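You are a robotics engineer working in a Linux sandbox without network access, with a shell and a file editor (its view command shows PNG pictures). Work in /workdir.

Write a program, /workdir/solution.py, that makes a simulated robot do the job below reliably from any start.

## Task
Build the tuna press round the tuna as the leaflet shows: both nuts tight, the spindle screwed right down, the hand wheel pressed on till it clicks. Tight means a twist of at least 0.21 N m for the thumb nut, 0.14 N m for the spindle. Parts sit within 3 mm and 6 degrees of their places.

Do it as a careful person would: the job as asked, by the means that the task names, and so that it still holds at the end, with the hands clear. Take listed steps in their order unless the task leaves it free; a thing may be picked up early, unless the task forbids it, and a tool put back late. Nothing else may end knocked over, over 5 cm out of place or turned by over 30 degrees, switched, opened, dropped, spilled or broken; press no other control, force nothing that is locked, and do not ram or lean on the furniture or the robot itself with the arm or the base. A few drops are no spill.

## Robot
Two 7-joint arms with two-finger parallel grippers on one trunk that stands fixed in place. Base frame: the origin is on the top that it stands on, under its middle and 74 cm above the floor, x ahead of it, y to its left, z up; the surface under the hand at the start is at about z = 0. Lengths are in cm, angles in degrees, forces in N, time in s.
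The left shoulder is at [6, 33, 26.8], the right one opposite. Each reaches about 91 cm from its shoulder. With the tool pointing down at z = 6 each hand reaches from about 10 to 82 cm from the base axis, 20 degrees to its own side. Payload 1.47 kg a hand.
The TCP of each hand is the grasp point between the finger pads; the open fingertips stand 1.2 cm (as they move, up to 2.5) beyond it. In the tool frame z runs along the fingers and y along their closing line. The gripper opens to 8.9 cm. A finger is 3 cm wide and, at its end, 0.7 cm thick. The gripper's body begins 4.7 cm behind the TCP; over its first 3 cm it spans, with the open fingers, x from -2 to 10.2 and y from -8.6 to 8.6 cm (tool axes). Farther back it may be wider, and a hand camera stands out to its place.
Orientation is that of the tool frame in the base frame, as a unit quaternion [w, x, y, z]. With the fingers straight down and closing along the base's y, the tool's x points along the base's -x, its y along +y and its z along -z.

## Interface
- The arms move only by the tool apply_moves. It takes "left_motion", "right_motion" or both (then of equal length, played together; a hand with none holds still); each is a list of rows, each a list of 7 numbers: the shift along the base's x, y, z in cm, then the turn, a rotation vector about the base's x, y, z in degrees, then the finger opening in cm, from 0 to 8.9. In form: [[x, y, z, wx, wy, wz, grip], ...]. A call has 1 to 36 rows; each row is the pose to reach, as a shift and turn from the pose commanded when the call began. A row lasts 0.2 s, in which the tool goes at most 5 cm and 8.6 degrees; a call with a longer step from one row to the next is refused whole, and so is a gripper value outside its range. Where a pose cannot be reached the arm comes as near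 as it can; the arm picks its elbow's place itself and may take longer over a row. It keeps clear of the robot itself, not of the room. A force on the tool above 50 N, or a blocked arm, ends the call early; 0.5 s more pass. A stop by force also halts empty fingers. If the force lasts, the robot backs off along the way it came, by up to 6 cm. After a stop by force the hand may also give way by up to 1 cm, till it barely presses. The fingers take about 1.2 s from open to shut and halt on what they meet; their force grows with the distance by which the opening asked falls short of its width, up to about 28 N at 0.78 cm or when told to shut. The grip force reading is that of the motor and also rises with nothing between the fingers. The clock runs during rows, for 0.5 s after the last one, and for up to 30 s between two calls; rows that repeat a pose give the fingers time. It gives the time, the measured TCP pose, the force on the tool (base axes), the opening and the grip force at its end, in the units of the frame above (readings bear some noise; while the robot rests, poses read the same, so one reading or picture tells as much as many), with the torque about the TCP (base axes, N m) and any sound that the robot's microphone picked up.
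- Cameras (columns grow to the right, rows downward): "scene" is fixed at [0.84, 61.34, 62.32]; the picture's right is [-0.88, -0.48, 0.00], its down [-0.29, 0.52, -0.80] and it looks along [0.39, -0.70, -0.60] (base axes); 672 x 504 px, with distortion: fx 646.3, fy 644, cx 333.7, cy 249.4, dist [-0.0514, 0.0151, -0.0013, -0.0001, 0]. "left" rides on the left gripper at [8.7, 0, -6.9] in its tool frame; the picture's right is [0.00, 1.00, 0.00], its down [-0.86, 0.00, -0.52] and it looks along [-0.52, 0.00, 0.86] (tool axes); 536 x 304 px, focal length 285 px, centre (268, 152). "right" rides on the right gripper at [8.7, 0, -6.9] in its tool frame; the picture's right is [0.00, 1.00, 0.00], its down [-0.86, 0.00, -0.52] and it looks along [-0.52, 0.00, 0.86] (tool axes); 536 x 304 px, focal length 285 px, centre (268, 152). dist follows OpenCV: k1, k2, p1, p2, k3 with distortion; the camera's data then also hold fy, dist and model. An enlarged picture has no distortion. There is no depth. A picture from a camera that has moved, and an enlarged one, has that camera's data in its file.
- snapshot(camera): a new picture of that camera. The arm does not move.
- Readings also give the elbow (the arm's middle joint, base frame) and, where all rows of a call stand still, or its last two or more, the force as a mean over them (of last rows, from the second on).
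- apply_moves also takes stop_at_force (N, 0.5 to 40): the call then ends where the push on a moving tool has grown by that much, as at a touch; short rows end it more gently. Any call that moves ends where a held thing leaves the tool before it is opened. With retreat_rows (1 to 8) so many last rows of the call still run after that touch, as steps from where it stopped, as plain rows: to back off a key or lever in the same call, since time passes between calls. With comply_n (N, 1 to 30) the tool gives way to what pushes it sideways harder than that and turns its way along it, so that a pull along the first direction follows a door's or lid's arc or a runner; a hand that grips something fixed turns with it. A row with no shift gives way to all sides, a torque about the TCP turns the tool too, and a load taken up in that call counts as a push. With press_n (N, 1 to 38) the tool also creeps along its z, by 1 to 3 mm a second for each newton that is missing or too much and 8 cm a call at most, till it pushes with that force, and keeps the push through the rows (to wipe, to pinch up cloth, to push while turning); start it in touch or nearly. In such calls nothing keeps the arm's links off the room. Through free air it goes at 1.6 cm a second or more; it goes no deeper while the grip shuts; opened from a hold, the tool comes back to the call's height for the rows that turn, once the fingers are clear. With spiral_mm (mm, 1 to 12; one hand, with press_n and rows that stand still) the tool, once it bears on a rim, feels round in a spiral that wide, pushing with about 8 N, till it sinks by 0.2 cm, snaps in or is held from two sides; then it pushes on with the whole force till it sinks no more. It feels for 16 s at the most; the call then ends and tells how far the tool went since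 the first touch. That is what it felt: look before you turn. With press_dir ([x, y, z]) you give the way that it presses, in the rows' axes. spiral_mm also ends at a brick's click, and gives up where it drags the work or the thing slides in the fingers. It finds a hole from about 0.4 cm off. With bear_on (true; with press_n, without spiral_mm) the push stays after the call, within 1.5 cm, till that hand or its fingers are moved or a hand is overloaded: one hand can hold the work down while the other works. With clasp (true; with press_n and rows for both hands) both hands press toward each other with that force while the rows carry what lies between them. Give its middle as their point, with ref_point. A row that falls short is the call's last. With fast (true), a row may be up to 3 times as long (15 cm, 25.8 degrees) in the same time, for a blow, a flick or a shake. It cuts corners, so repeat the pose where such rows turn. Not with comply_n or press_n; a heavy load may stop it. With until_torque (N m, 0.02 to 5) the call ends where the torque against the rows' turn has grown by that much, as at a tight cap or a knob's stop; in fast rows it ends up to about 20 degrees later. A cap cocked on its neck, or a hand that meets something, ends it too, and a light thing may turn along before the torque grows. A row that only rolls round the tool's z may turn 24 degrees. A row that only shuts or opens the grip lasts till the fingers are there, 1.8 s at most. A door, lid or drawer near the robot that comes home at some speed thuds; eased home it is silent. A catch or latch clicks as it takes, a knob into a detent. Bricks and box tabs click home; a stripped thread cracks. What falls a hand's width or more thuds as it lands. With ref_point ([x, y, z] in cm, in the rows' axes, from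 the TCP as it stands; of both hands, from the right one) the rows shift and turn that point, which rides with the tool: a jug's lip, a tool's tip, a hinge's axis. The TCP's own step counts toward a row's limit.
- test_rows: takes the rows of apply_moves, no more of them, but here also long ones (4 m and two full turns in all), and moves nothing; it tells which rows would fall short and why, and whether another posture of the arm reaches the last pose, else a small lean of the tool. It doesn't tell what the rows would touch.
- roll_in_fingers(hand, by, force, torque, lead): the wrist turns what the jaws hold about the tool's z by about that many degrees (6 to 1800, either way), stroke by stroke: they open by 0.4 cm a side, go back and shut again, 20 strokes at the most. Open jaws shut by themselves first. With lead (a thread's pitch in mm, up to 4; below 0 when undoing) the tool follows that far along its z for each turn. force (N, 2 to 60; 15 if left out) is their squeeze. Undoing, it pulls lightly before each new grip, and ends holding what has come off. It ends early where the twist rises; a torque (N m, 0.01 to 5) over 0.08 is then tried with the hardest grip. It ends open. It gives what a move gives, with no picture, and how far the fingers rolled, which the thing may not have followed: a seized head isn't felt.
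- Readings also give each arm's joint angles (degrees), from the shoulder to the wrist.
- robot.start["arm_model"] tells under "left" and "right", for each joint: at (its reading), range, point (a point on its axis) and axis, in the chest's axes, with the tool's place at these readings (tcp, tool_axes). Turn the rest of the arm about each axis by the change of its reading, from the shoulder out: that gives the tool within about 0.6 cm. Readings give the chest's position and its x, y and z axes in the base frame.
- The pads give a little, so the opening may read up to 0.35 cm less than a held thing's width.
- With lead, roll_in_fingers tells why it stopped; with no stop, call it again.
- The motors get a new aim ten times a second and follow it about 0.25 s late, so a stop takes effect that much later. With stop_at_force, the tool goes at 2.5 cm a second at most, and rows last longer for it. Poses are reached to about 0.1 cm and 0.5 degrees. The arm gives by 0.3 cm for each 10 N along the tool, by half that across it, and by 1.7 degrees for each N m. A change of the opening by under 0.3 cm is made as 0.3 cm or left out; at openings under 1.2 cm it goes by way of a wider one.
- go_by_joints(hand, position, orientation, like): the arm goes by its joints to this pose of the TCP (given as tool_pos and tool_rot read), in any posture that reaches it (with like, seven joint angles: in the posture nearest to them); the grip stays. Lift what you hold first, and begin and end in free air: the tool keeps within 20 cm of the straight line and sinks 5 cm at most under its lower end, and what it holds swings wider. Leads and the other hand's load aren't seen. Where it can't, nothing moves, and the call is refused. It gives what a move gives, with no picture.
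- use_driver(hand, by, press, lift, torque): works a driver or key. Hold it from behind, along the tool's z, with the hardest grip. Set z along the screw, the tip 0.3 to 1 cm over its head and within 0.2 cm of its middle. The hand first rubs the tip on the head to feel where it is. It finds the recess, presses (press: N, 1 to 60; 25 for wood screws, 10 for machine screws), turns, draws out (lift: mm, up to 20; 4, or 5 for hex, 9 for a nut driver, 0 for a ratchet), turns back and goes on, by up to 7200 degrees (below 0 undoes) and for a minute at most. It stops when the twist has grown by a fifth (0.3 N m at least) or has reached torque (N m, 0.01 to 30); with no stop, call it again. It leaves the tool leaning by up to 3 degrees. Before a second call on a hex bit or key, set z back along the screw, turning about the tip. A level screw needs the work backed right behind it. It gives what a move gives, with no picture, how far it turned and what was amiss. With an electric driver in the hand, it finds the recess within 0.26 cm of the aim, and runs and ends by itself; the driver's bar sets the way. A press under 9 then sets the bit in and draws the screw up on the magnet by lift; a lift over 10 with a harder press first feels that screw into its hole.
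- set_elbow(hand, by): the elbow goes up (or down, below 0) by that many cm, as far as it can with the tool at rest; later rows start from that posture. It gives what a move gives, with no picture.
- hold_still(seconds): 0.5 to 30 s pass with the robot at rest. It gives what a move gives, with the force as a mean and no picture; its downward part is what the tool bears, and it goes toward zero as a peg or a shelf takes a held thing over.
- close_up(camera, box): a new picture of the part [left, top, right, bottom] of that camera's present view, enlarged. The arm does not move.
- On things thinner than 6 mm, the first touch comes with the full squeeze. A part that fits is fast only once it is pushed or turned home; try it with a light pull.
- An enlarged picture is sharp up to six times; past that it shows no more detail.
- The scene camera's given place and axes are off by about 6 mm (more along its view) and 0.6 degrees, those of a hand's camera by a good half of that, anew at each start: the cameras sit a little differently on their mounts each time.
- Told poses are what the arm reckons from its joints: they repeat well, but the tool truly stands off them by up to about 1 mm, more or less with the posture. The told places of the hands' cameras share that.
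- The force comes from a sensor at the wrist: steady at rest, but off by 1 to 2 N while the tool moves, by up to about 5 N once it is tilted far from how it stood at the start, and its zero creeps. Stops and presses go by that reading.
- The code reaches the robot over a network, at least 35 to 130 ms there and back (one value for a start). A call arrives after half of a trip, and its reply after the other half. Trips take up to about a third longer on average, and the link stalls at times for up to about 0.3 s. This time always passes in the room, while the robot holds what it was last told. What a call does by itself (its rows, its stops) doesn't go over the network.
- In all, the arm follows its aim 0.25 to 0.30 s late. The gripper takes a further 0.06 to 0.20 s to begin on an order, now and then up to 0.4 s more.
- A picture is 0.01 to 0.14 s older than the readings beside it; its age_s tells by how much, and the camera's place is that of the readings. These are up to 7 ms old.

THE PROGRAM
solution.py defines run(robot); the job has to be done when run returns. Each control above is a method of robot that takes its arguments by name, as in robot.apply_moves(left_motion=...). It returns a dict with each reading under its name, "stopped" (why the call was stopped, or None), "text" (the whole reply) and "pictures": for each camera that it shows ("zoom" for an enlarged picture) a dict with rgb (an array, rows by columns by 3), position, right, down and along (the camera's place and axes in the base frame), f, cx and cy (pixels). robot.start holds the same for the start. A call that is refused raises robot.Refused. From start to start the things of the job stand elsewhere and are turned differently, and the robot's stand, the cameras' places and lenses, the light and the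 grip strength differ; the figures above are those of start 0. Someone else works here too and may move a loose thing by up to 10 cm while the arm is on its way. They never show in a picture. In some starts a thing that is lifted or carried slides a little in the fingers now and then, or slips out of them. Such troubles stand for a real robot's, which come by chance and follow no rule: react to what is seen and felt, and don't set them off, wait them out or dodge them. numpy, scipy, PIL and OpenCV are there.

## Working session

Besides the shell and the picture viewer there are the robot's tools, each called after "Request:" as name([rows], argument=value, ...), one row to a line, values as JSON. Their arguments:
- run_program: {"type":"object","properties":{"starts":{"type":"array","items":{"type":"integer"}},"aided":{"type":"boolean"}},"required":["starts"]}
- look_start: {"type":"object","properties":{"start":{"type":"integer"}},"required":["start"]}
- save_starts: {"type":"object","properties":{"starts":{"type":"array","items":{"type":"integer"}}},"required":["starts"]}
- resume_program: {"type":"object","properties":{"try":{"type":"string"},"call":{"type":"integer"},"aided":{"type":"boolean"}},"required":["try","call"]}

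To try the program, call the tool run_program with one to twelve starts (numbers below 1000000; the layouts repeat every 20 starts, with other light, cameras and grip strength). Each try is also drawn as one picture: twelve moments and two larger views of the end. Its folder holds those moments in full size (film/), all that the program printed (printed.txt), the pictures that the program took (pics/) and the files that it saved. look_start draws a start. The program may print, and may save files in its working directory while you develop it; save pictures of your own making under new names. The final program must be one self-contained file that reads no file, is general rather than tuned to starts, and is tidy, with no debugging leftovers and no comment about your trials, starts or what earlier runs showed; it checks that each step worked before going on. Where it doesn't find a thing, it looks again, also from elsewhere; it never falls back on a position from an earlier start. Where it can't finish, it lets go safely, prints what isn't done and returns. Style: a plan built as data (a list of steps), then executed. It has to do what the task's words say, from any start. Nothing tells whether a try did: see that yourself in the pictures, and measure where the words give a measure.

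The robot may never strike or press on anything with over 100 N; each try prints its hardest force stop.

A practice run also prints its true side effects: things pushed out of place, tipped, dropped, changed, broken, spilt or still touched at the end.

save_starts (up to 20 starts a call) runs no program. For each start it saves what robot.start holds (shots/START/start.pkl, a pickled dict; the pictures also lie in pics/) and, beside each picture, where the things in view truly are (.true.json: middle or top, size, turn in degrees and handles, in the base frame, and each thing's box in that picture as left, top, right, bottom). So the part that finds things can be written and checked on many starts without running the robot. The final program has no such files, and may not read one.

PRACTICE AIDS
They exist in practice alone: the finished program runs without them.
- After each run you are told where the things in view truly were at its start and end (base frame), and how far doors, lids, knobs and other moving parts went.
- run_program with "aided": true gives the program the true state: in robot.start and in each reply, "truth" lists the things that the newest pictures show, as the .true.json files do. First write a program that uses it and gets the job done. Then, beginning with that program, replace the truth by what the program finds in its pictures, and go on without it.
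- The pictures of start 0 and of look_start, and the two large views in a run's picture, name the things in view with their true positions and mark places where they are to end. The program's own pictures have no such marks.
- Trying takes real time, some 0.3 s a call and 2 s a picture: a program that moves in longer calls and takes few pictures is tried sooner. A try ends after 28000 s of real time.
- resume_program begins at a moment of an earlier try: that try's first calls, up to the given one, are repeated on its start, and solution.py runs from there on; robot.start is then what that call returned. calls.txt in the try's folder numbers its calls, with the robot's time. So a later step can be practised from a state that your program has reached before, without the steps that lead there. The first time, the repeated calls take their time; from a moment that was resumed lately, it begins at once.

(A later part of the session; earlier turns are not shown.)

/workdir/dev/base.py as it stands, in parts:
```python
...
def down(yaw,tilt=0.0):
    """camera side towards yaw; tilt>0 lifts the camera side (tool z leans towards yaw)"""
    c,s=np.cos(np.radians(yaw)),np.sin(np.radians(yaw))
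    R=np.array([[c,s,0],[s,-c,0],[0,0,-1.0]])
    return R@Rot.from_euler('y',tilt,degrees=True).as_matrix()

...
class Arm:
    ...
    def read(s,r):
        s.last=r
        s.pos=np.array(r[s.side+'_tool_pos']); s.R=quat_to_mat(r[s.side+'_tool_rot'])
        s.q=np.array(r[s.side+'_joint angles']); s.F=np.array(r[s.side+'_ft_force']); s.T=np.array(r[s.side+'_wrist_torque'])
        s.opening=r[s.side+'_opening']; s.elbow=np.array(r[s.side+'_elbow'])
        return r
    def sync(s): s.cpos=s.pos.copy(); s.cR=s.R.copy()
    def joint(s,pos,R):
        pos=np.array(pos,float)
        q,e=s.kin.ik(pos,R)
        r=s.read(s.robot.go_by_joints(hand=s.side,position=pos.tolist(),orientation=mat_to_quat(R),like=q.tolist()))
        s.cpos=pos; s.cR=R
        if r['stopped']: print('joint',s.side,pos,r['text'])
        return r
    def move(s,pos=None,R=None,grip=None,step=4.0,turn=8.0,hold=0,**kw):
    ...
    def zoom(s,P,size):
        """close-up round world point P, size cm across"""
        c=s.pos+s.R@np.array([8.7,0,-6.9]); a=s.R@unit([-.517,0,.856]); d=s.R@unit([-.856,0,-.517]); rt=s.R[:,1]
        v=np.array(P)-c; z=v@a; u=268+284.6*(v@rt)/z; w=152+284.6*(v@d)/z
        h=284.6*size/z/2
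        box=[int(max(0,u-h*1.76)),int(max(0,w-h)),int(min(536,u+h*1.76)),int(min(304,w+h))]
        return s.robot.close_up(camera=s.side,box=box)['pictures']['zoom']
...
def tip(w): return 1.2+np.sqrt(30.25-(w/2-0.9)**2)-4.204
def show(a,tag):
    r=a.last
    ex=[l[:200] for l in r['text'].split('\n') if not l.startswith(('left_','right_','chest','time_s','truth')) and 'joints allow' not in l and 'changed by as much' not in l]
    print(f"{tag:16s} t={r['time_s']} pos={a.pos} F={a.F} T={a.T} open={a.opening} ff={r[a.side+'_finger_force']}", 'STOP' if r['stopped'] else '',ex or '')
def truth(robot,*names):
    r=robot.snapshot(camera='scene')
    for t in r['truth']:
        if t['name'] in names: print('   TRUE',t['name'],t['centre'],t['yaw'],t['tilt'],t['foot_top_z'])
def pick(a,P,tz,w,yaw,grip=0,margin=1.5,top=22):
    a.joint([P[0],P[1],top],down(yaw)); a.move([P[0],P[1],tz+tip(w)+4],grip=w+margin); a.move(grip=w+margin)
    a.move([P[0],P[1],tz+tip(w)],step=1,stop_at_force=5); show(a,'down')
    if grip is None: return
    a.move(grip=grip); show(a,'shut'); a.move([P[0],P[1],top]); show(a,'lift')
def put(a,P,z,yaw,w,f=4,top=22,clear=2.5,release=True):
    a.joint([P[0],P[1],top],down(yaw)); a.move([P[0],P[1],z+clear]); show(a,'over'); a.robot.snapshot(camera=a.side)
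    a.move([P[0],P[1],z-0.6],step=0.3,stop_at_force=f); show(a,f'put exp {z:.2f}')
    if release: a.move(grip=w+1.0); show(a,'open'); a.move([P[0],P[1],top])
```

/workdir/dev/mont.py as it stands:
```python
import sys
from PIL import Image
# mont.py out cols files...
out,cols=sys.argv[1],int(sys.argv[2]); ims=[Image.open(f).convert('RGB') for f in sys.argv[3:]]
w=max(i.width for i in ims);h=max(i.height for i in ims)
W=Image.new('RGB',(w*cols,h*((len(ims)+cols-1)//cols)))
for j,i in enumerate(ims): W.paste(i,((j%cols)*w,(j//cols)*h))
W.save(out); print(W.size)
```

Request:
resume_program(try="runs/008_start5", call=155, aided=true)

```text
start 5: the program ran to its end; ended at 447 s after 25 calls; force stops 0; side effects: none; picture: runs/009_start5/film.png
truly, at the start (base frame, cm): drip dish middle [30.0, 22.0, 2.2], turned -90.0 degrees; drain block middle [29.3, 31.2, 2.3], turned 88.0 degrees; cake of tuna middle [40.8, 17.7, 2.7], turned -170.0 degrees; perforated sleeve middle [41.3, 26.1, 4.4], turned 9.0 degrees; plunger middle [20.4, -27.6, 2.9], turned -170.0 degrees; bridge bar middle [42.5, -23.5, 3.3], turned -90.0 degrees; spacer tube middle [35.0, -23.0, 5.9], turned -90.0 degrees; spacer tube middle [35.0, -29.0, 5.9], turned -90.0 degrees; thumb nut middle [19.3, -20.8, 2.0], turned 70.0 degrees; thumb nut middle [30.5, -30.7, 2.0], turned 70.0 degrees; spindle middle [35.0, -15.0, 3.6], turned -90.0 degrees; hand wheel middle [40.6, 4.1, 2.1], turned 135.0 degrees; press plinth middle [26.0, 2.0, 8.5], turned -90.0 degrees; press parts board middle [31.0, 2.0, 1.4], turned -90.0 degrees; tuna press leaflet middle [57.9, 1.3, 13.3], turned -91.0 degrees
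truly, at the end (base frame, cm): drip dish middle [26.0, 2.0, 5.2], turned -90.0 degrees; drain block middle [26.0, 2.0, 5.7], turned 43.0 degrees; cake of tuna middle [26.5, 0.0, 8.2], turned -146.0 degrees; perforated sleeve middle [41.8, 26.1, 4.4], turned 15.0 degrees; plunger middle [26.0, 2.0, 11.4], turned 165.0 degrees; bridge bar middle [26.0, 2.0, 14.4], turned -90.0 degrees; spacer tube middle [26.0, 10.1, 8.9], turned -78.0 degrees; spacer tube middle [26.0, -6.0, 8.8], turned -81.0 degrees; thumb nut middle [19.3, -20.8, 2.0], turned 70.0 degrees; thumb nut middle [26.0, -6.0, 15.4], turned 104.0 degrees; spindle middle [26.0, 2.0, 16.3], turned -39.0 degrees; hand wheel middle [40.6, 4.1, 2.1], turned 135.0 degrees; press plinth middle [26.0, 2.0, 8.5], turned -90.0 degrees; press parts board middle [31.0, 2.0, 1.4], turned -90.0 degrees; tuna press leaflet middle [57.9, 1.3, 13.3], turned -91.0 degrees
] 70.0 0 [1.2, 2.7]
   TRUE thumb nut [26.0, -6.0, 15.7] 118.0 0 [14.9, 16.4]
roll             t=371.8 pos=[25.93 -5.94 17.31] F=[ 0.  -0.1 -0.4] T=[ 0.02  0.   -0.01] open=4.39 ff=0.1  ['fingers rolled: 720.0', 'strokes: 6']
   q [ 14.9 -26.6  37.1 146.7  18.   57.7  84.7]
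   TRUE thumb nut [19.3, -20.8, 2.0] 70.0 0 [1.2, 2.7]
   TRUE thumb nut [26.0, -6.0, 15.4] 119.0 0 [14.7, 16.2]
roll             t=384.4 pos=[25.93 -5.97 17.29] F=[ 0.4 -0.3 -0.1] T=[0.04 0.07 0.  ] open=4.39 ff=0.0 STOP ['fingers rolled: 10.0', 'strokes: 2', 'stopped: the twist at the wrist rose to the torque asked for']
   q [ 12.1 -27.7  39.8 146.7  19.7  58.   98.4]
   TRUE thumb nut [19.3, -20.8, 2.0] 70.0 0 [1.2, 2.7]
   TRUE thumb nut [26.0, -6.0, 15.4] 104.0 0 [14.7, 16.2]
time_s: 384.4
left_tool_pos: [29.98, 35.0, 30.03]
left_tool_rot: [-0.001, 0.707, -0.707, -0.001]
left_ft_force: [-0.2, -0.1, -0.4]
left_mean force: [-0.18, 0.01, -0.42]
left_wrist_torque: [0.02, -0.01, 0.0]
left_opening: 2.76
left_finger_force: 0.1
left_joint angles: [-6.1, -48.2, 1.0, 143.7, 0.6, 84.6, -95.5]
left_elbow: [-12.2, 30.99, 50.2]
right_tool_pos: [25.93, -5.97, 17.29]
right_tool_rot: [0.011, 0.862, -0.507, 0.005]
right_ft_force: [0.4, -0.3, -0.1]
right_mean force: [0.14, -0.51, -0.21]
right_wrist_torque: [0.04, 0.07, 0.0]
right_opening: 4.39
right_finger_force: 0.0
right_joint angles: [12.1, -27.7, 39.8, 146.7, 19.7, 58.0, 98.4]
right_elbow: [-4.62, -31.8, 54.58]
chest position: [-0.0, -0.02, 26.81]
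chest axes: [[1.0, 0.0, 0.0], [0.0, 1.0, 0.0], [0.0, 0.0, 1.0]]
fingers rolled: 10.0
strokes: 2
stopped: the twist at the wrist rose to the torque asked for
down             t=394.6 pos=[ 34.99 -15.01   6.15] F=[0.2 0.1 0.2] T=[-0.01  0.03  0.  ] open=4.39 ff=0.1  
shut             t=396.0 pos=[ 34.98 -15.02   6.16] F=[-0.1 -0.3  0.2] T=[0.02 0.03 0.  ] open=2.99 ff=27.7  
lift             t=397.7 pos=[ 34.98 -14.99  26.05] F=[-0.1  0.  -1.2] T=[ 0.01 -0.03  0.  ] open=2.99 ff=27.7  
over             t=400.7 pos=[26.07  1.95 22.83] F=[ 0.2 -0.1 -1.2] T=[ 0.03  0.03 -0.01] open=2.97 ff=28.4  
put exp 20.26    t=403.6 pos=[25.99  1.97 19.98] F=[-2.1  1.2  0. ] T=[0.07 0.02 0.01] open=2.97 ff=28.0 STOP 
   TRUE spindle [26.0, 2.0, 17.1] -38.0 0 [14.7, 19.6]
roll             t=447.0 pos=[25.93  2.03 19.32] F=[ 0.2  0.  -0.3] T=[ 0.01  0.04 -0.01] open=4.49 ff=0.1  ['fingers rolled: 720.0', 'strokes: 5']
   q [ 28.9 -11.5  30.2 133.4   6.9  57.4 100.2]
   TRUE spindle [26.0, 2.0, 16.3] -39.0 0 [13.9, 18.7]
```

```bash
cd /workdir; cut -c1-230 runs/009_start5/printed.txt | head -14; ls runs/009_start5/pics/*.png; tail -26 runs/009_start5/calls.txt | tr '\n' ';'; python3 dev/mont.py /tmp/m.png 2 runs/009_start5/pics/*zoom.png runs/009_start5/pics/1*right.png
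```

```text
roll             t=267.5 pos=[25.92 -5.95 17.85] F=[ 0.2 -0.5  0. ] T=[0.08 0.03 0.  ] open=4.44 ff=0.0  ['fingers rolled: 720.0', 'strokes: 5']
   q [ 18.1 -27.1  33.7 147.   17.4  57.5  84.1]
   TRUE thumb nut [19.3, -20.8, 2.0] 70.0 0 [1.2, 2.7]
   TRUE thumb nut [26.0, -6.0, 15.9] 117.0 0 [15.2, 16.7]
roll             t=319.0 pos=[25.94 -5.94 17.63] F=[ 0.5 -0.5  0. ] T=[ 0.08  0.09 -0.01] open=4.39 ff=0.1  ['fingers rolled: 720.0', 'strokes: 6']
   q [ 16.9 -26.5  35.  146.6  17.1  57.8  84.8]
   TRUE thumb nut [19.3, -20.8, 2.0] 70.0 0 [1.2, 2.7]
   TRUE thumb nut [26.0, -6.0, 15.7] 118.0 0 [14.9, 16.4]
roll             t=371.8 pos=[25.93 -5.94 17.31] F=[ 0.  -0.1 -0.4] T=[ 0.02  0.   -0.01] open=4.39 ff=0.1  ['fingers rolled: 720.0', 'strokes: 6']
   q [ 14.9 -26.6  37.1 146.7  18.   57.7  84.7]
   TRUE thumb nut [19.3, -20.8, 2.0] 70.0 0 [1.2, 2.7]
   TRUE thumb nut [26.0, -6.0, 15.4] 119.0 0 [14.7, 16.2]
roll             t=384.4 pos=[25.93 -5.97 17.29] F=[ 0.4 -0.3 -0.1] T=[0.04 0.07 0.  ] open=4.39 ff=0.0 STOP ['fingers rolled: 10.0', 'strokes: 2', 'stopped: the twist at the wrist rose to the torque asked for']
   q [ 12.1 -27.7  39.8 146.7  19.7  58.   98.4]
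runs/009_start5/pics/191_scene.png
runs/009_start5/pics/194_scene.png
runs/009_start5/pics/197_scene.png
runs/009_start5/pics/199_scene.png
runs/009_start5/pics/202_zoom.png
runs/009_start5/pics/209_zoom.png
runs/009_start5/pics/212_right.png
runs/009_start5/pics/214_scene.png
runs/009_start5/pics/217_scene.png
155 225.1 s apply_moves;156 267.5 s roll_in_fingers;157 267.5 s snapshot;158 319.0 s roll_in_fingers;159 319.0 s snapshot;160 371.8 s roll_in_fingers;161 371.9 s snapshot;162 384.4 s roll_in_fingers;163 384.5 s snapshot;164 385.3 s apply_moves;165 386.3 s apply_moves;166 386.3 s close_up;167 390.3 s go_by_joints;168 391.7 s apply_moves;169 392.5 s apply_moves;170 394.6 s apply_moves;171 396.0 s apply_moves;172 397.7 s apply_moves;173 397.8 s close_up;174 399.9 s go_by_joints;175 400.7 s apply_moves;176 400.7 s snapshot;177 403.6 s apply_moves;178 403.7 s snapshot;179 447.0 s roll_in_fingers;180 447.0 s snapshot;Traceback (most recent call last):
  File "/workdir/dev/mont.py", line 4, in <module>
    out,cols=sys.argv[1],int(sys.argv[2]); ims=[Image.open(f).convert('RGB') for f in sys.argv[3:]]
                                                ~~~~~~~~~~^^^
    fp = builtins.open(filename, "rb")
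FileNotFoundError: [Errno 2] No such file or directory: 'runs/009_start5/pics/1*right.png'
```

View /tmp/m.png

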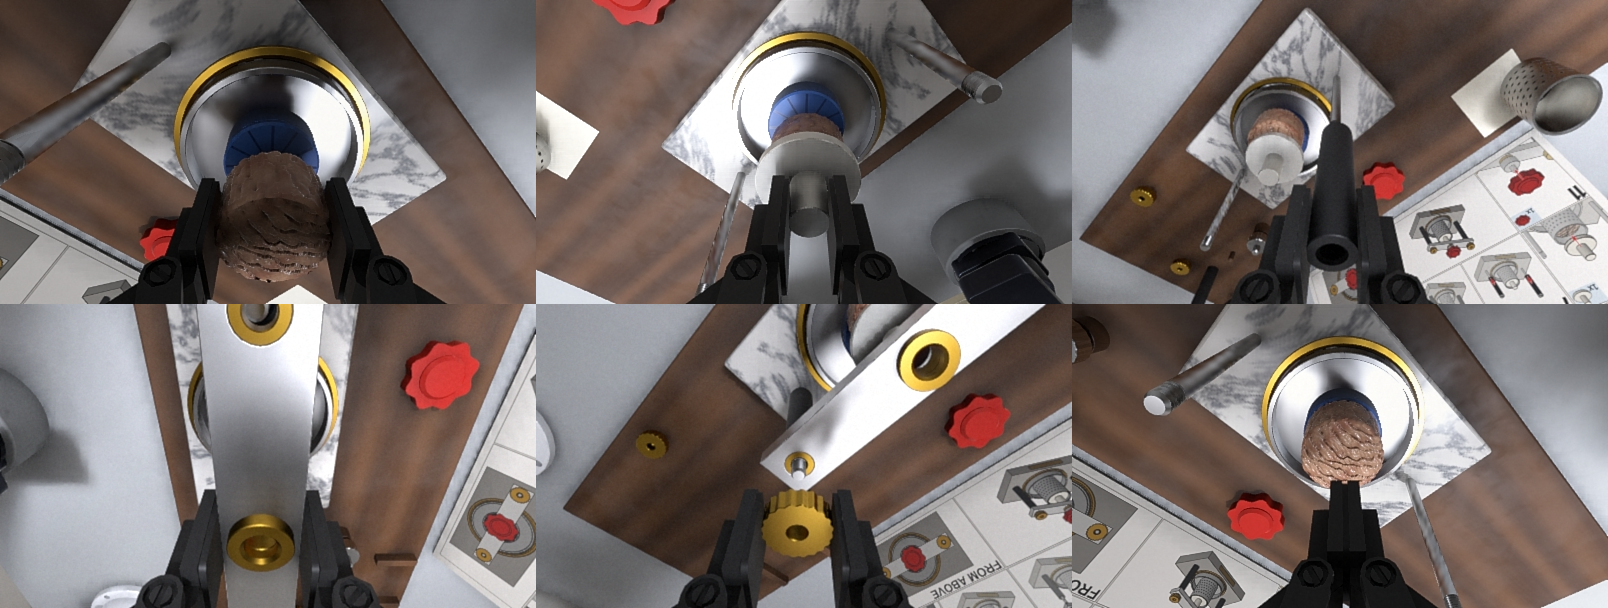

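```bash
cd /workdir; cat >> dev/base.py <<'E'
def roll(a,**kw):
    r=a.read(a.robot.roll_in_fingers(hand=a.side,**kw)); a.sync(); a.grip=a.opening; show(a,'roll'); return r
E
cat > dev/e6.py <<'E'
def run(robot):
    L=Arm(robot,'left'); Rr=Arm(robot,'right'); C=[26,2]
    for i in range(6):
        r=roll(Rr,by=360,force=15,torque=0.2,lead=4); truth(robot,'spindle','plunger')
        if r['stopped']: break
    Rr.move(grip=4.5); Rr.move(Rr.cpos+[0,0,6])
    Rr.zoom([26,2,16.5],7)
    pick(Rr,[40.6,4.1],1.5,5.6,135,top=26)
    Rr.zoom(Rr.pos+[0,0,-2],8)
    put(Rr,C,1.5+tip(5.6)+15.6,135,5.6,release=False,top=26,clear=3); truth(robot,'hand wheel')
    for f in (8,16,24,36):
        Rr.move(press_n=f,hold=6); Rr.sync(); show(Rr,f'press {f}'); truth(robot,'hand wheel')
    Rr.move(grip=7.5); Rr.move(Rr.cpos+[0,0,6]); Rr.zoom([26,2,17.5],8)
E
cat dev/base.py dev/e6.py > solution.py
```

```text
(no output)
```

Request:
resume_program(try="runs/009_start5", call=179, aided=true)

```text
start 5: the program ran to its end; ended at 544 s after 30 calls; force stops 0; side effects: none; picture: runs/010_start5/film.png
truly, at the start (base frame, cm): drip dish middle [30.0, 22.0, 2.2], turned -90.0 degrees; drain block middle [29.3, 31.2, 2.3], turned 88.0 degrees; cake of tuna middle [40.8, 17.7, 2.7], turned -170.0 degrees; perforated sleeve middle [41.3, 26.1, 4.4], turned 9.0 degrees; plunger middle [20.4, -27.6, 2.9], turned -170.0 degrees; bridge bar middle [42.5, -23.5, 3.3], turned -90.0 degrees; spacer tube middle [35.0, -23.0, 5.9], turned -90.0 degrees; spacer tube middle [35.0, -29.0, 5.9], turned -90.0 degrees; thumb nut middle [19.3, -20.8, 2.0], turned 70.0 degrees; thumb nut middle [30.5, -30.7, 2.0], turned 70.0 degrees; spindle middle [35.0, -15.0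, 3.6], turned -90.0 degrees; hand wheel middle [40.6, 4.1, 2.1], turned 135.0 degrees; press plinth middle [26.0, 2.0, 8.5], turned -90.0 degrees; press parts board middle [31.0, 2.0, 1.4], turned -90.0 degrees; tuna press leaflet middle [57.9, 1.3, 13.3], turned -91.0 degrees
truly, at the end (base frame, cm): drip dish middle [26.1, 2.0, 5.2], turned -90.0 degrees; drain block middle [26.1, 2.0, 5.7], turned 43.0 degrees; cake of tuna middle [26.5, 0.0, 8.2], turned -146.0 degrees; perforated sleeve middle [41.8, 26.2, 4.4], turned 15.0 degrees; plunger middle [26.0, 2.0, 11.4], turned 165.0 degrees; bridge bar middle [26.0, 2.0, 14.4], turned -90.0 degrees; spacer tube middle [26.0, 10.1, 8.9], turned -78.0 degrees; spacer tube middle [26.0, -5.9, 8.8], turned -81.0 degrees; thumb nut middle [19.3, -20.8, 2.0], turned 70.0 degrees; thumb nut middle [26.0, -6.0, 15.4], turned 104.0 degrees; hand wheel middle [26.1, 2.1, 17.7], turned 134.0 degrees; press plinth middle [26.0, 2.0, 8.5], turned -90.0 degrees; press parts board middle [31.0, 2.0, 1.4], turned -90.0 degrees; tuna press leaflet middle [57.9, 1.3, 13.3], turned -91.0 degrees
roll             t=477.1 pos=[25.9   2.07 18.64] F=[ 0.2 -0.1 -0.5] T=[ 0.01  0.04 -0.01] open=4.49 ff=0.1  ['fingers rolled: 360.0', 'strokes: 4']
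   TRUE plunger [26.0, 2.0, 11.4] 165.0 0 [9.7, 13.1]
   TRUE spindle [26.0, 2.0, 15.9] -45.0 0 [13.5, 18.3]
roll             t=514.7 pos=[25.88  2.09 18.3 ] F=[-0.1 -0.3 -0.2] T=[ 0.05 -0.01  0.  ] open=4.49 ff=0.1 STOP ['fingers rolled: 316.0', 'strokes: 5', 'stopped: the twist at the wrist rose to the torque asked for']
   TRUE plunger [26.0, 2.0, 11.4] 165.0 0 [9.7, 13.1]
   TRUE spindle [26.0, 2.0, 15.6] -41.0 0 [13.2, 18.0]
down             t=524.3 pos=[40.59  4.09  3.67] F=[0. 0. 0.] T=[ 0.    0.01 -0.01] open=7.08 ff=0.0  
shut             t=526.2 pos=[40.58  4.09  3.68] F=[0.2 0.  0.4] T=[0.01 0.02 0.  ] open=5.8 ff=27.4  
lift             t=528.0 pos=[40.56  4.07 26.01] F=[-0.1 -0.1 -1.1] T=[ 0.02 -0.02  0.  ] open=5.8 ff=27.1  
over             t=530.2 pos=[25.97  1.99 22.3 ] F=[ 0.  -0.9 -1.1] T=[0.12 0.   0.01] open=5.8 ff=27.3  
put exp 19.26    t=532.8 pos=[25.99  1.97 20.1 ] F=[ 0.2 -0.8  0. ] T=[0.05 0.02 0.  ] open=5.8 ff=27.1 STOP 
   TRUE hand wheel [26.0, 2.1, 18.5] 135.0 0 [17.6, 19.3]
press 8          t=534.8 pos=[26.01  1.99 19.39] F=[-1.4 -3.4  6.5] T=[-0.03  0.08  0.01] open=5.8 ff=27.2  
   TRUE hand wheel [26.0, 2.1, 17.7] 135.0 0 [16.9, 18.6]
press 16         t=536.9 pos=[26.03  2.01 19.38] F=[-4.  -7.6 15.9] T=[-0.17  0.13  0.01] open=5.8 ff=27.4  
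   TRUE hand wheel [26.1, 2.1, 17.7] 135.0 0 [16.9, 18.6]
press 24         t=538.9 pos=[25.99  2.06 18.91] F=[ -5.9 -10.4  21.2] T=[-0.24  0.22  0.01] open=5.8 ff=27.6  
   TRUE hand wheel [26.1, 2.1, 17.7] 135.0 0 [16.9, 18.6]
press 36         t=541.0 pos=[25.95  2.19 16.81] F=[-9.6 -9.7 29.6] T=[-0.44  0.23 -0.03] open=5.75 ff=25.5  
   TRUE hand wheel [26.1, 2.1, 17.7] 134.0 0 [16.9, 18.6]
```

```bash
cd /workdir
tail -32 runs/010_start5/calls.txt | tr '\n' ';'; ls runs/010_start5/pics/*.png; python3 dev/mont.py /tmp/m.png 3 runs/009_start5/pics/*zoom.png runs/009_start5/pics/*right.png runs/010_start5/pics/*zoom.png runs/010_start5/pics/*right.png
```

```text
178 404.6 s snapshot;179 447.1 s roll_in_fingers;180 477.1 s roll_in_fingers;181 477.2 s snapshot;182 514.7 s roll_in_fingers;183 514.8 s snapshot;184 515.6 s apply_moves;185 516.5 s apply_moves;186 516.7 s close_up;187 519.8 s go_by_joints;188 521.4 s apply_moves;189 522.2 s apply_moves;190 524.3 s apply_moves;191 526.2 s apply_moves;192 528.0 s apply_moves;193 528.1 s close_up;194 529.4 s go_by_joints;195 530.2 s apply_moves;196 530.2 s snapshot;197 532.8 s apply_moves;198 532.8 s snapshot;199 534.8 s apply_moves;200 534.9 s snapshot;201 536.9 s apply_moves;202 537.0 s snapshot;203 538.9 s apply_moves;204 539.0 s snapshot;205 541.0 s apply_moves;206 541.0 s snapshot;207 543.1 s apply_moves;208 544.1 s apply_moves;209 544.1 s close_up;runs/010_start5/pics/221_scene.png
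runs/010_start5/pics/224_scene.png
runs/010_start5/pics/227_zoom.png
runs/010_start5/pics/234_zoom.png
runs/010_start5/pics/237_right.png
runs/010_start5/pics/239_scene.png
runs/010_start5/pics/241_scene.png
runs/010_start5/pics/243_scene.png
runs/010_start5/pics/245_scene.png
runs/010_start5/pics/247_scene.png
runs/010_start5/pics/250_zoom.png
(1608, 912)
```

View /tmp/m.png

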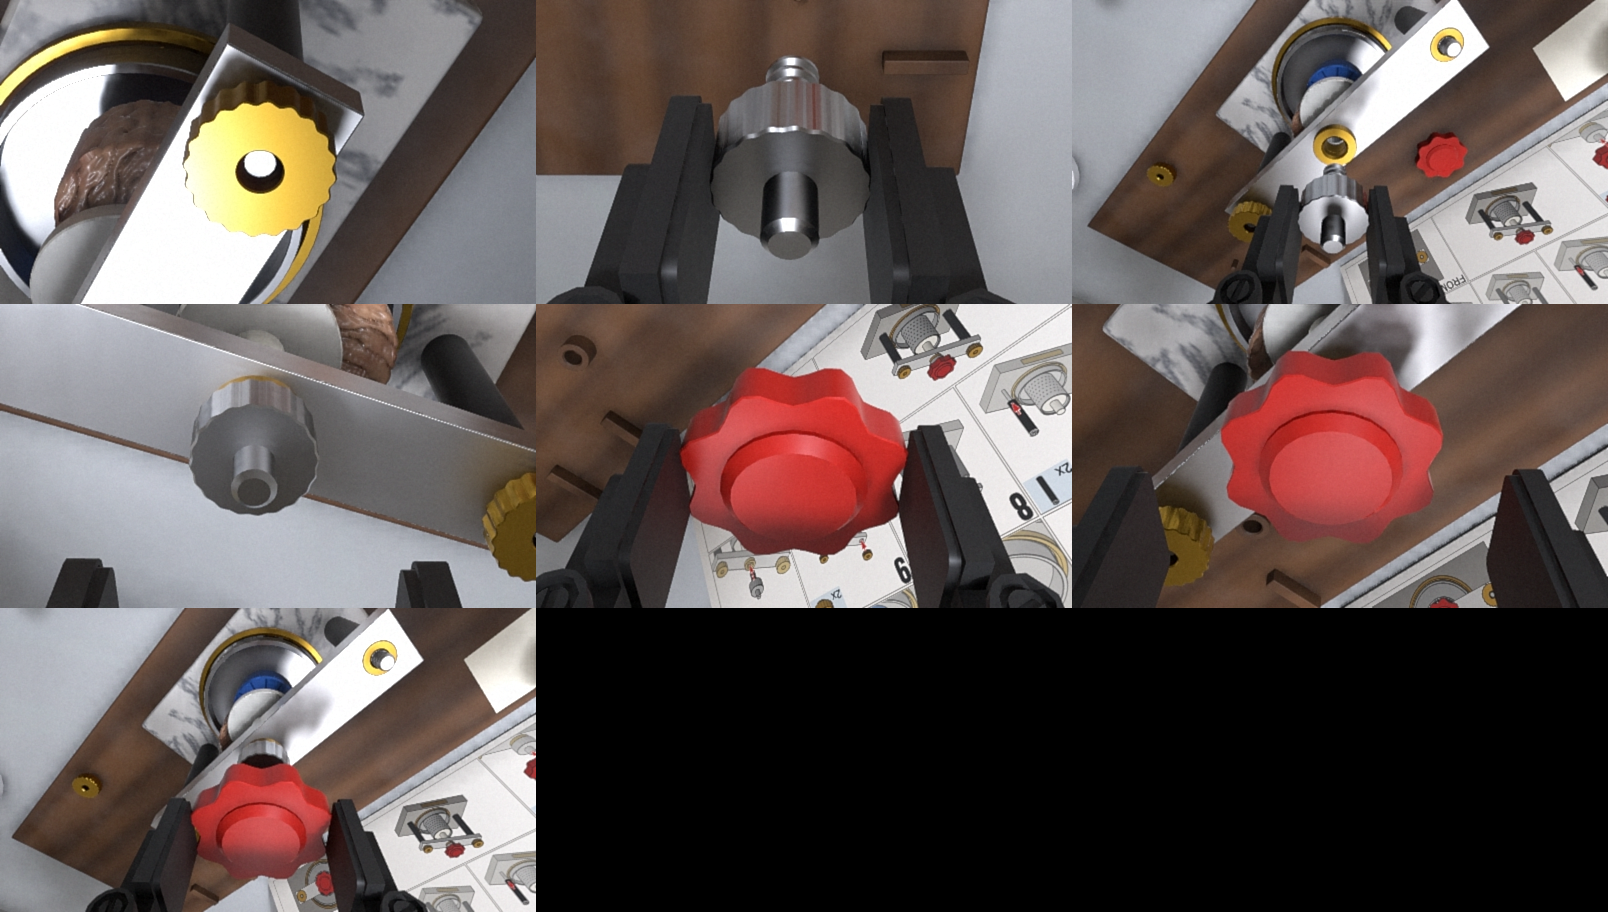

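```bash
cd /workdir; cat > dev/e7.py <<'E'
def run(robot):
    L=Arm(robot,'left'); Rr=Arm(robot,'right'); C=[26,2]
    def full(): print('    ',[l for l in Rr.last['text'].split('\n') if not l.startswith(('left_','chest','right_tool','right_joint','right_elbow'))], [k for k in Rr.last if not k.startswith(('left','right','chest'))])
    for f in (3,8,):
        Rr.move(press_n=f,hold=8); Rr.sync(); show(Rr,f'press {f}'); full(); truth(robot,'hand wheel')
    Rr.move(grip=7.5); Rr.move(Rr.cpos+[0,0,6]); Rr.move(grip=0); Rr.move([26,2,21.5]);
    Rr.move([26,2,20],step=.2,stop_at_force=3); show(Rr,'touch')
    for f in (8,16,24,30,38):
        Rr.move(press_n=f,hold=8); Rr.sync(); show(Rr,f'press {f}'); full(); truth(robot,'hand wheel')
    Rr.move(Rr.cpos+[0,0,3]); Rr.move(grip=7.5); Rr.move([26,2,19.4]); Rr.move(grip=0); Rr.move(Rr.cpos+[0,0,1],step=.1,stop_at_force=4); show(Rr,'pull'); full(); truth(robot,'hand wheel')
E
cat dev/base.py dev/e7.py > solution.py
```

```text
(no output)
```

Request:
resume_program(try="runs/010_start5", call=197, aided=true)

```text
start 5: the program ran to its end; ended at 563 s after 25 calls; force stops 0; side effects: press wheel is still touched; picture: runs/011_start5/film.png
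truly, at the start (base frame, cm): drip dish middle [30.0, 22.0, 2.2], turned -90.0 degrees; drain block middle [29.3, 31.2, 2.3], turned 88.0 degrees; cake of tuna middle [40.8, 17.7, 2.7], turned -170.0 degrees; perforated sleeve middle [41.3, 26.1, 4.4], turned 9.0 degrees; plunger middle [20.4, -27.6, 2.9], turned -170.0 degrees; bridge bar middle [42.5, -23.5, 3.3], turned -90.0 degrees; spacer tube middle [35.0, -23.0, 5.9], turned -90.0 degrees; spacer tube middle [35.0, -29.0, 5.9], turned -90.0 degrees; thumb nut middle [19.3, -20.8, 2.0], turned 70.0 degrees; thumb nut middle [30.5, -30.7, 2.0], turned 70.0 degrees; spindle middle [35.0, -15.0, 3.6], turned -90.0 degrees; hand wheel middle [40.6, 4.1, 2.1], turned 135.0 degrees; press plinth middle [26.0, 2.0, 8.5], turned -90.0 degrees; press parts board middle [31.0, 2.0, 1.4], turned -90.0 degrees; tuna press leaflet middle [57.9, 1.3, 13.3], turned -91.0 degrees
truly, at the end (base frame, cm): drip dish middle [26.1, 2.0, 5.2], turned -90.0 degrees; drain block middle [26.1, 2.0, 5.7], turned 43.0 degrees; cake of tuna middle [26.5, 0.0, 8.2], turned -146.0 degrees; perforated sleeve middle [41.8, 26.2, 4.4], turned 15.0 degrees; plunger middle [26.0, 2.0, 11.4], turned 165.0 degrees; bridge bar middle [26.0, 2.0, 14.4], turned -90.0 degrees; spacer tube middle [26.1, 10.1, 8.9], turned -78.0 degrees; spacer tube middle [26.0, -5.9, 8.8], turned -81.0 degrees; thumb nut middle [19.3, -20.8, 2.0], turned 70.0 degrees; spindle middle [26.0, 2.0, 15.6], turned -41.0 degrees; hand wheel middle [26.0, 2.0, 17.6], turned 135.0 degrees; press plinth middle [26.0, 2.0, 8.5], turned -90.0 degrees; press parts board middle [31.0, 2.0, 1.4], turned -90.0 degrees; tuna press leaflet middle [57.9, 1.3, 13.3], turned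 -91.0 degrees
e_s: 548.9', 'right_ft_force: [-3.2, -6.1, 16.3]', 'right_mean force: [-3.99, -7.29, 15.36]', 'right_wrist_torque: [-0.2, 0.08, 0.01]', 'right_opening: 0.0', 'right_finger_force: 21.9', "right joints allow a turn about the tool's z of: [290.0, -100.0]"] ['stopped', 'text', 'time_s', 'truth', 'pictures']
   TRUE hand wheel [26.1, 2.1, 17.7] 135.0 0 [16.9, 18.6]
press 24         t=551.3 pos=[26.03  2.06 20.93] F=[-4.9 -9.3 24.1] T=[-0.33  0.15  0.02] open=0.0 ff=22.1  
     ['time_s: 551.3', 'right_ft_force: [-4.9, -9.3, 24.1]', 'right_mean force: [-4.99, -9.48, 23.41]', 'right_wrist_torque: [-0.33, 0.15, 0.02]', 'right_opening: 0.0', 'right_finger_force: 22.1', "right joints allow a turn about the tool's z of: [250.0, -100.0]"] ['stopped', 'text', 'time_s', 'truth', 'pictures']
   TRUE hand wheel [26.1, 2.1, 17.7] 135.0 0 [16.8, 18.6]
press 30         t=553.7 pos=[26.    2.02 20.86] F=[ -7.8 -13.8  28.8] T=[-0.37  0.25  0.  ] open=0.0 ff=22.0  ['heard: snap']
     ['time_s: 553.7', 'right_ft_force: [-7.8, -13.8, 28.8]', 'right_mean force: [-7.55, -13.64, 29.23]', 'right_wrist_torque: [-0.37, 0.25, 0.0]', 'right_opening: 0.0', 'right_finger_force: 22.0', "right joints allow a turn about the tool's z of: [250.0, -100.0]", 'heard: snap'] ['stopped', 'text', 'time_s', 'heard', 'truth', 'pictures']
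   TRUE hand wheel [26.1, 2.0, 17.6] 135.0 1 [16.7, 18.5]
press 38         t=556.2 pos=[26.    2.04 20.85] F=[ -9.8 -17.6  36.5] T=[-0.42  0.32  0.  ] open=0.0 ff=21.9  
     ['time_s: 556.2', 'right_ft_force: [-9.8, -17.6, 36.5]', 'right_mean force: [-10.15, -17.7, 37.16]', 'right_wrist_torque: [-0.42, 0.32, 0.0]', 'right_opening: 0.0', 'right_finger_force: 21.9', "right joints allow a turn about the tool's z of: [250.0, -100.0]"] ['stopped', 'text', 'time_s', 'truth', 'pictures']
   TRUE hand wheel [26.1, 2.1, 17.6] 135.0 1 [16.7, 18.5]
pull             t=563.1 pos=[25.96  2.05 17.45] F=[-0.1  0.   0.3] T=[ 0.   -0.02  0.01] open=5.75 ff=27.7 STOP 
     ['time_s: 563.1', 'right_ft_force: [-0.1, 0.0, 0.3]', 'right_wrist_torque: [0.0, -0.02, 0.01]', 'right_opening: 5.75', 'right_finger_force: 27.7', "right joints allow a turn about the tool's z of: [250.0, -100.0]", "stopped in row 4 (right hand): the force on the tool changed by as much as was asked; the commanded pose now lies on the row's line, as far along as the tool got"] ['stopped', 'text', 'time_s', 'stopped in row 4 (right hand)', 'truth', 'pictures']
   TRUE hand wheel [26.0, 2.0, 17.6] 135.0 0 [16.8, 18.5]
```

```bash
cd /workdir
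cat > dev/logger.py <<'E'


class _Log:
    """dev only: records every call"""
    def __init__(s, robot):
        import pickle
        s._r = robot; s.Refused = robot.Refused; s.log = []; s.start = robot.start
        if 'arm_model' not in s.start:
            st = dict(robot.hold_still(seconds=0.5)); st['arm_model'] = pickle.load(open('/workdir/shots/0/start.pkl', 'rb'))['arm_model']; s.start = st
        s.log.append(('start', {}, s.start)); s.tag = ''
    def __getattr__(s, name):
        f = getattr(s._r, name)
        def call(**kw):
            r = f(**kw)
            s.log.append((name, dict(kw, tag=s.tag), r))
            odd = [l[:160] for l in r.get('text', '').split('\n') if any(w in l for w in ('leant', 'hardest', 'blocked', 'heard', 'left the tool', 'short', 'overload'))]
            if odd and name != 'test_rows': print('  !!', len(s.log) - 1, name, odd)
            return r
        return call
    def save(s):
        import pickle
        pickle.dump(s.log, open('log.pkl', 'wb'))
_run = run
def run(robot):
    import time
    t = time.time(); lg = _Log(robot)
    try: _run(lg)
    finally: lg.save(); print('real s', round(time.time() - t), 'calls', len(lg.log))
E
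cat > dev/e8.py <<'E'
def from_cam(c,yaw,tilt):
    R=down(yaw,tilt); return np.array(c)-R@np.array([8.7,0,-6.9]),R
def run(robot):
    L=Arm(robot,'left'); Rr=Arm(robot,'right')
    T={t['name']:np.array(t['centre']) for t in robot.start['truth']}
    C=T['press plinth'][:2]
    def survey(a,y):
        a.joint(*from_cam([C[0]+8,C[1]+y,44],-90,21)); robot.tag='survey'; robot.close_up(camera=a.side,box=[86,0,450,206])
    survey(Rr,-38); survey(L,38); survey(L,19); survey(L,0)
    def calib(a,yaws):
        for y,z,back in yaws:
            R=down(y); a.joint(np.r_[C,z]+R[:,0]*back,R); robot.tag='calib'
            if z>20: robot.close_up(camera=a.side,box=[86,0,450,206])
            else: robot.snapshot(camera=a.side)
    calib(L,[(45,30,2),(-45,30,2),(-135,30,2),(-135,19.5,0),(-45,19.5,0)])
    L.joint([34,36,32],down(-90))
    survey(Rr,-19)
    calib(Rr,[(-45,30,2),(45,30,2),(135,30,2),(135,19.5,0),(45,19.5,0)])
E
cat dev/base.py dev/e8.py dev/logger.py > solution.py
```

```text
(no output)
```

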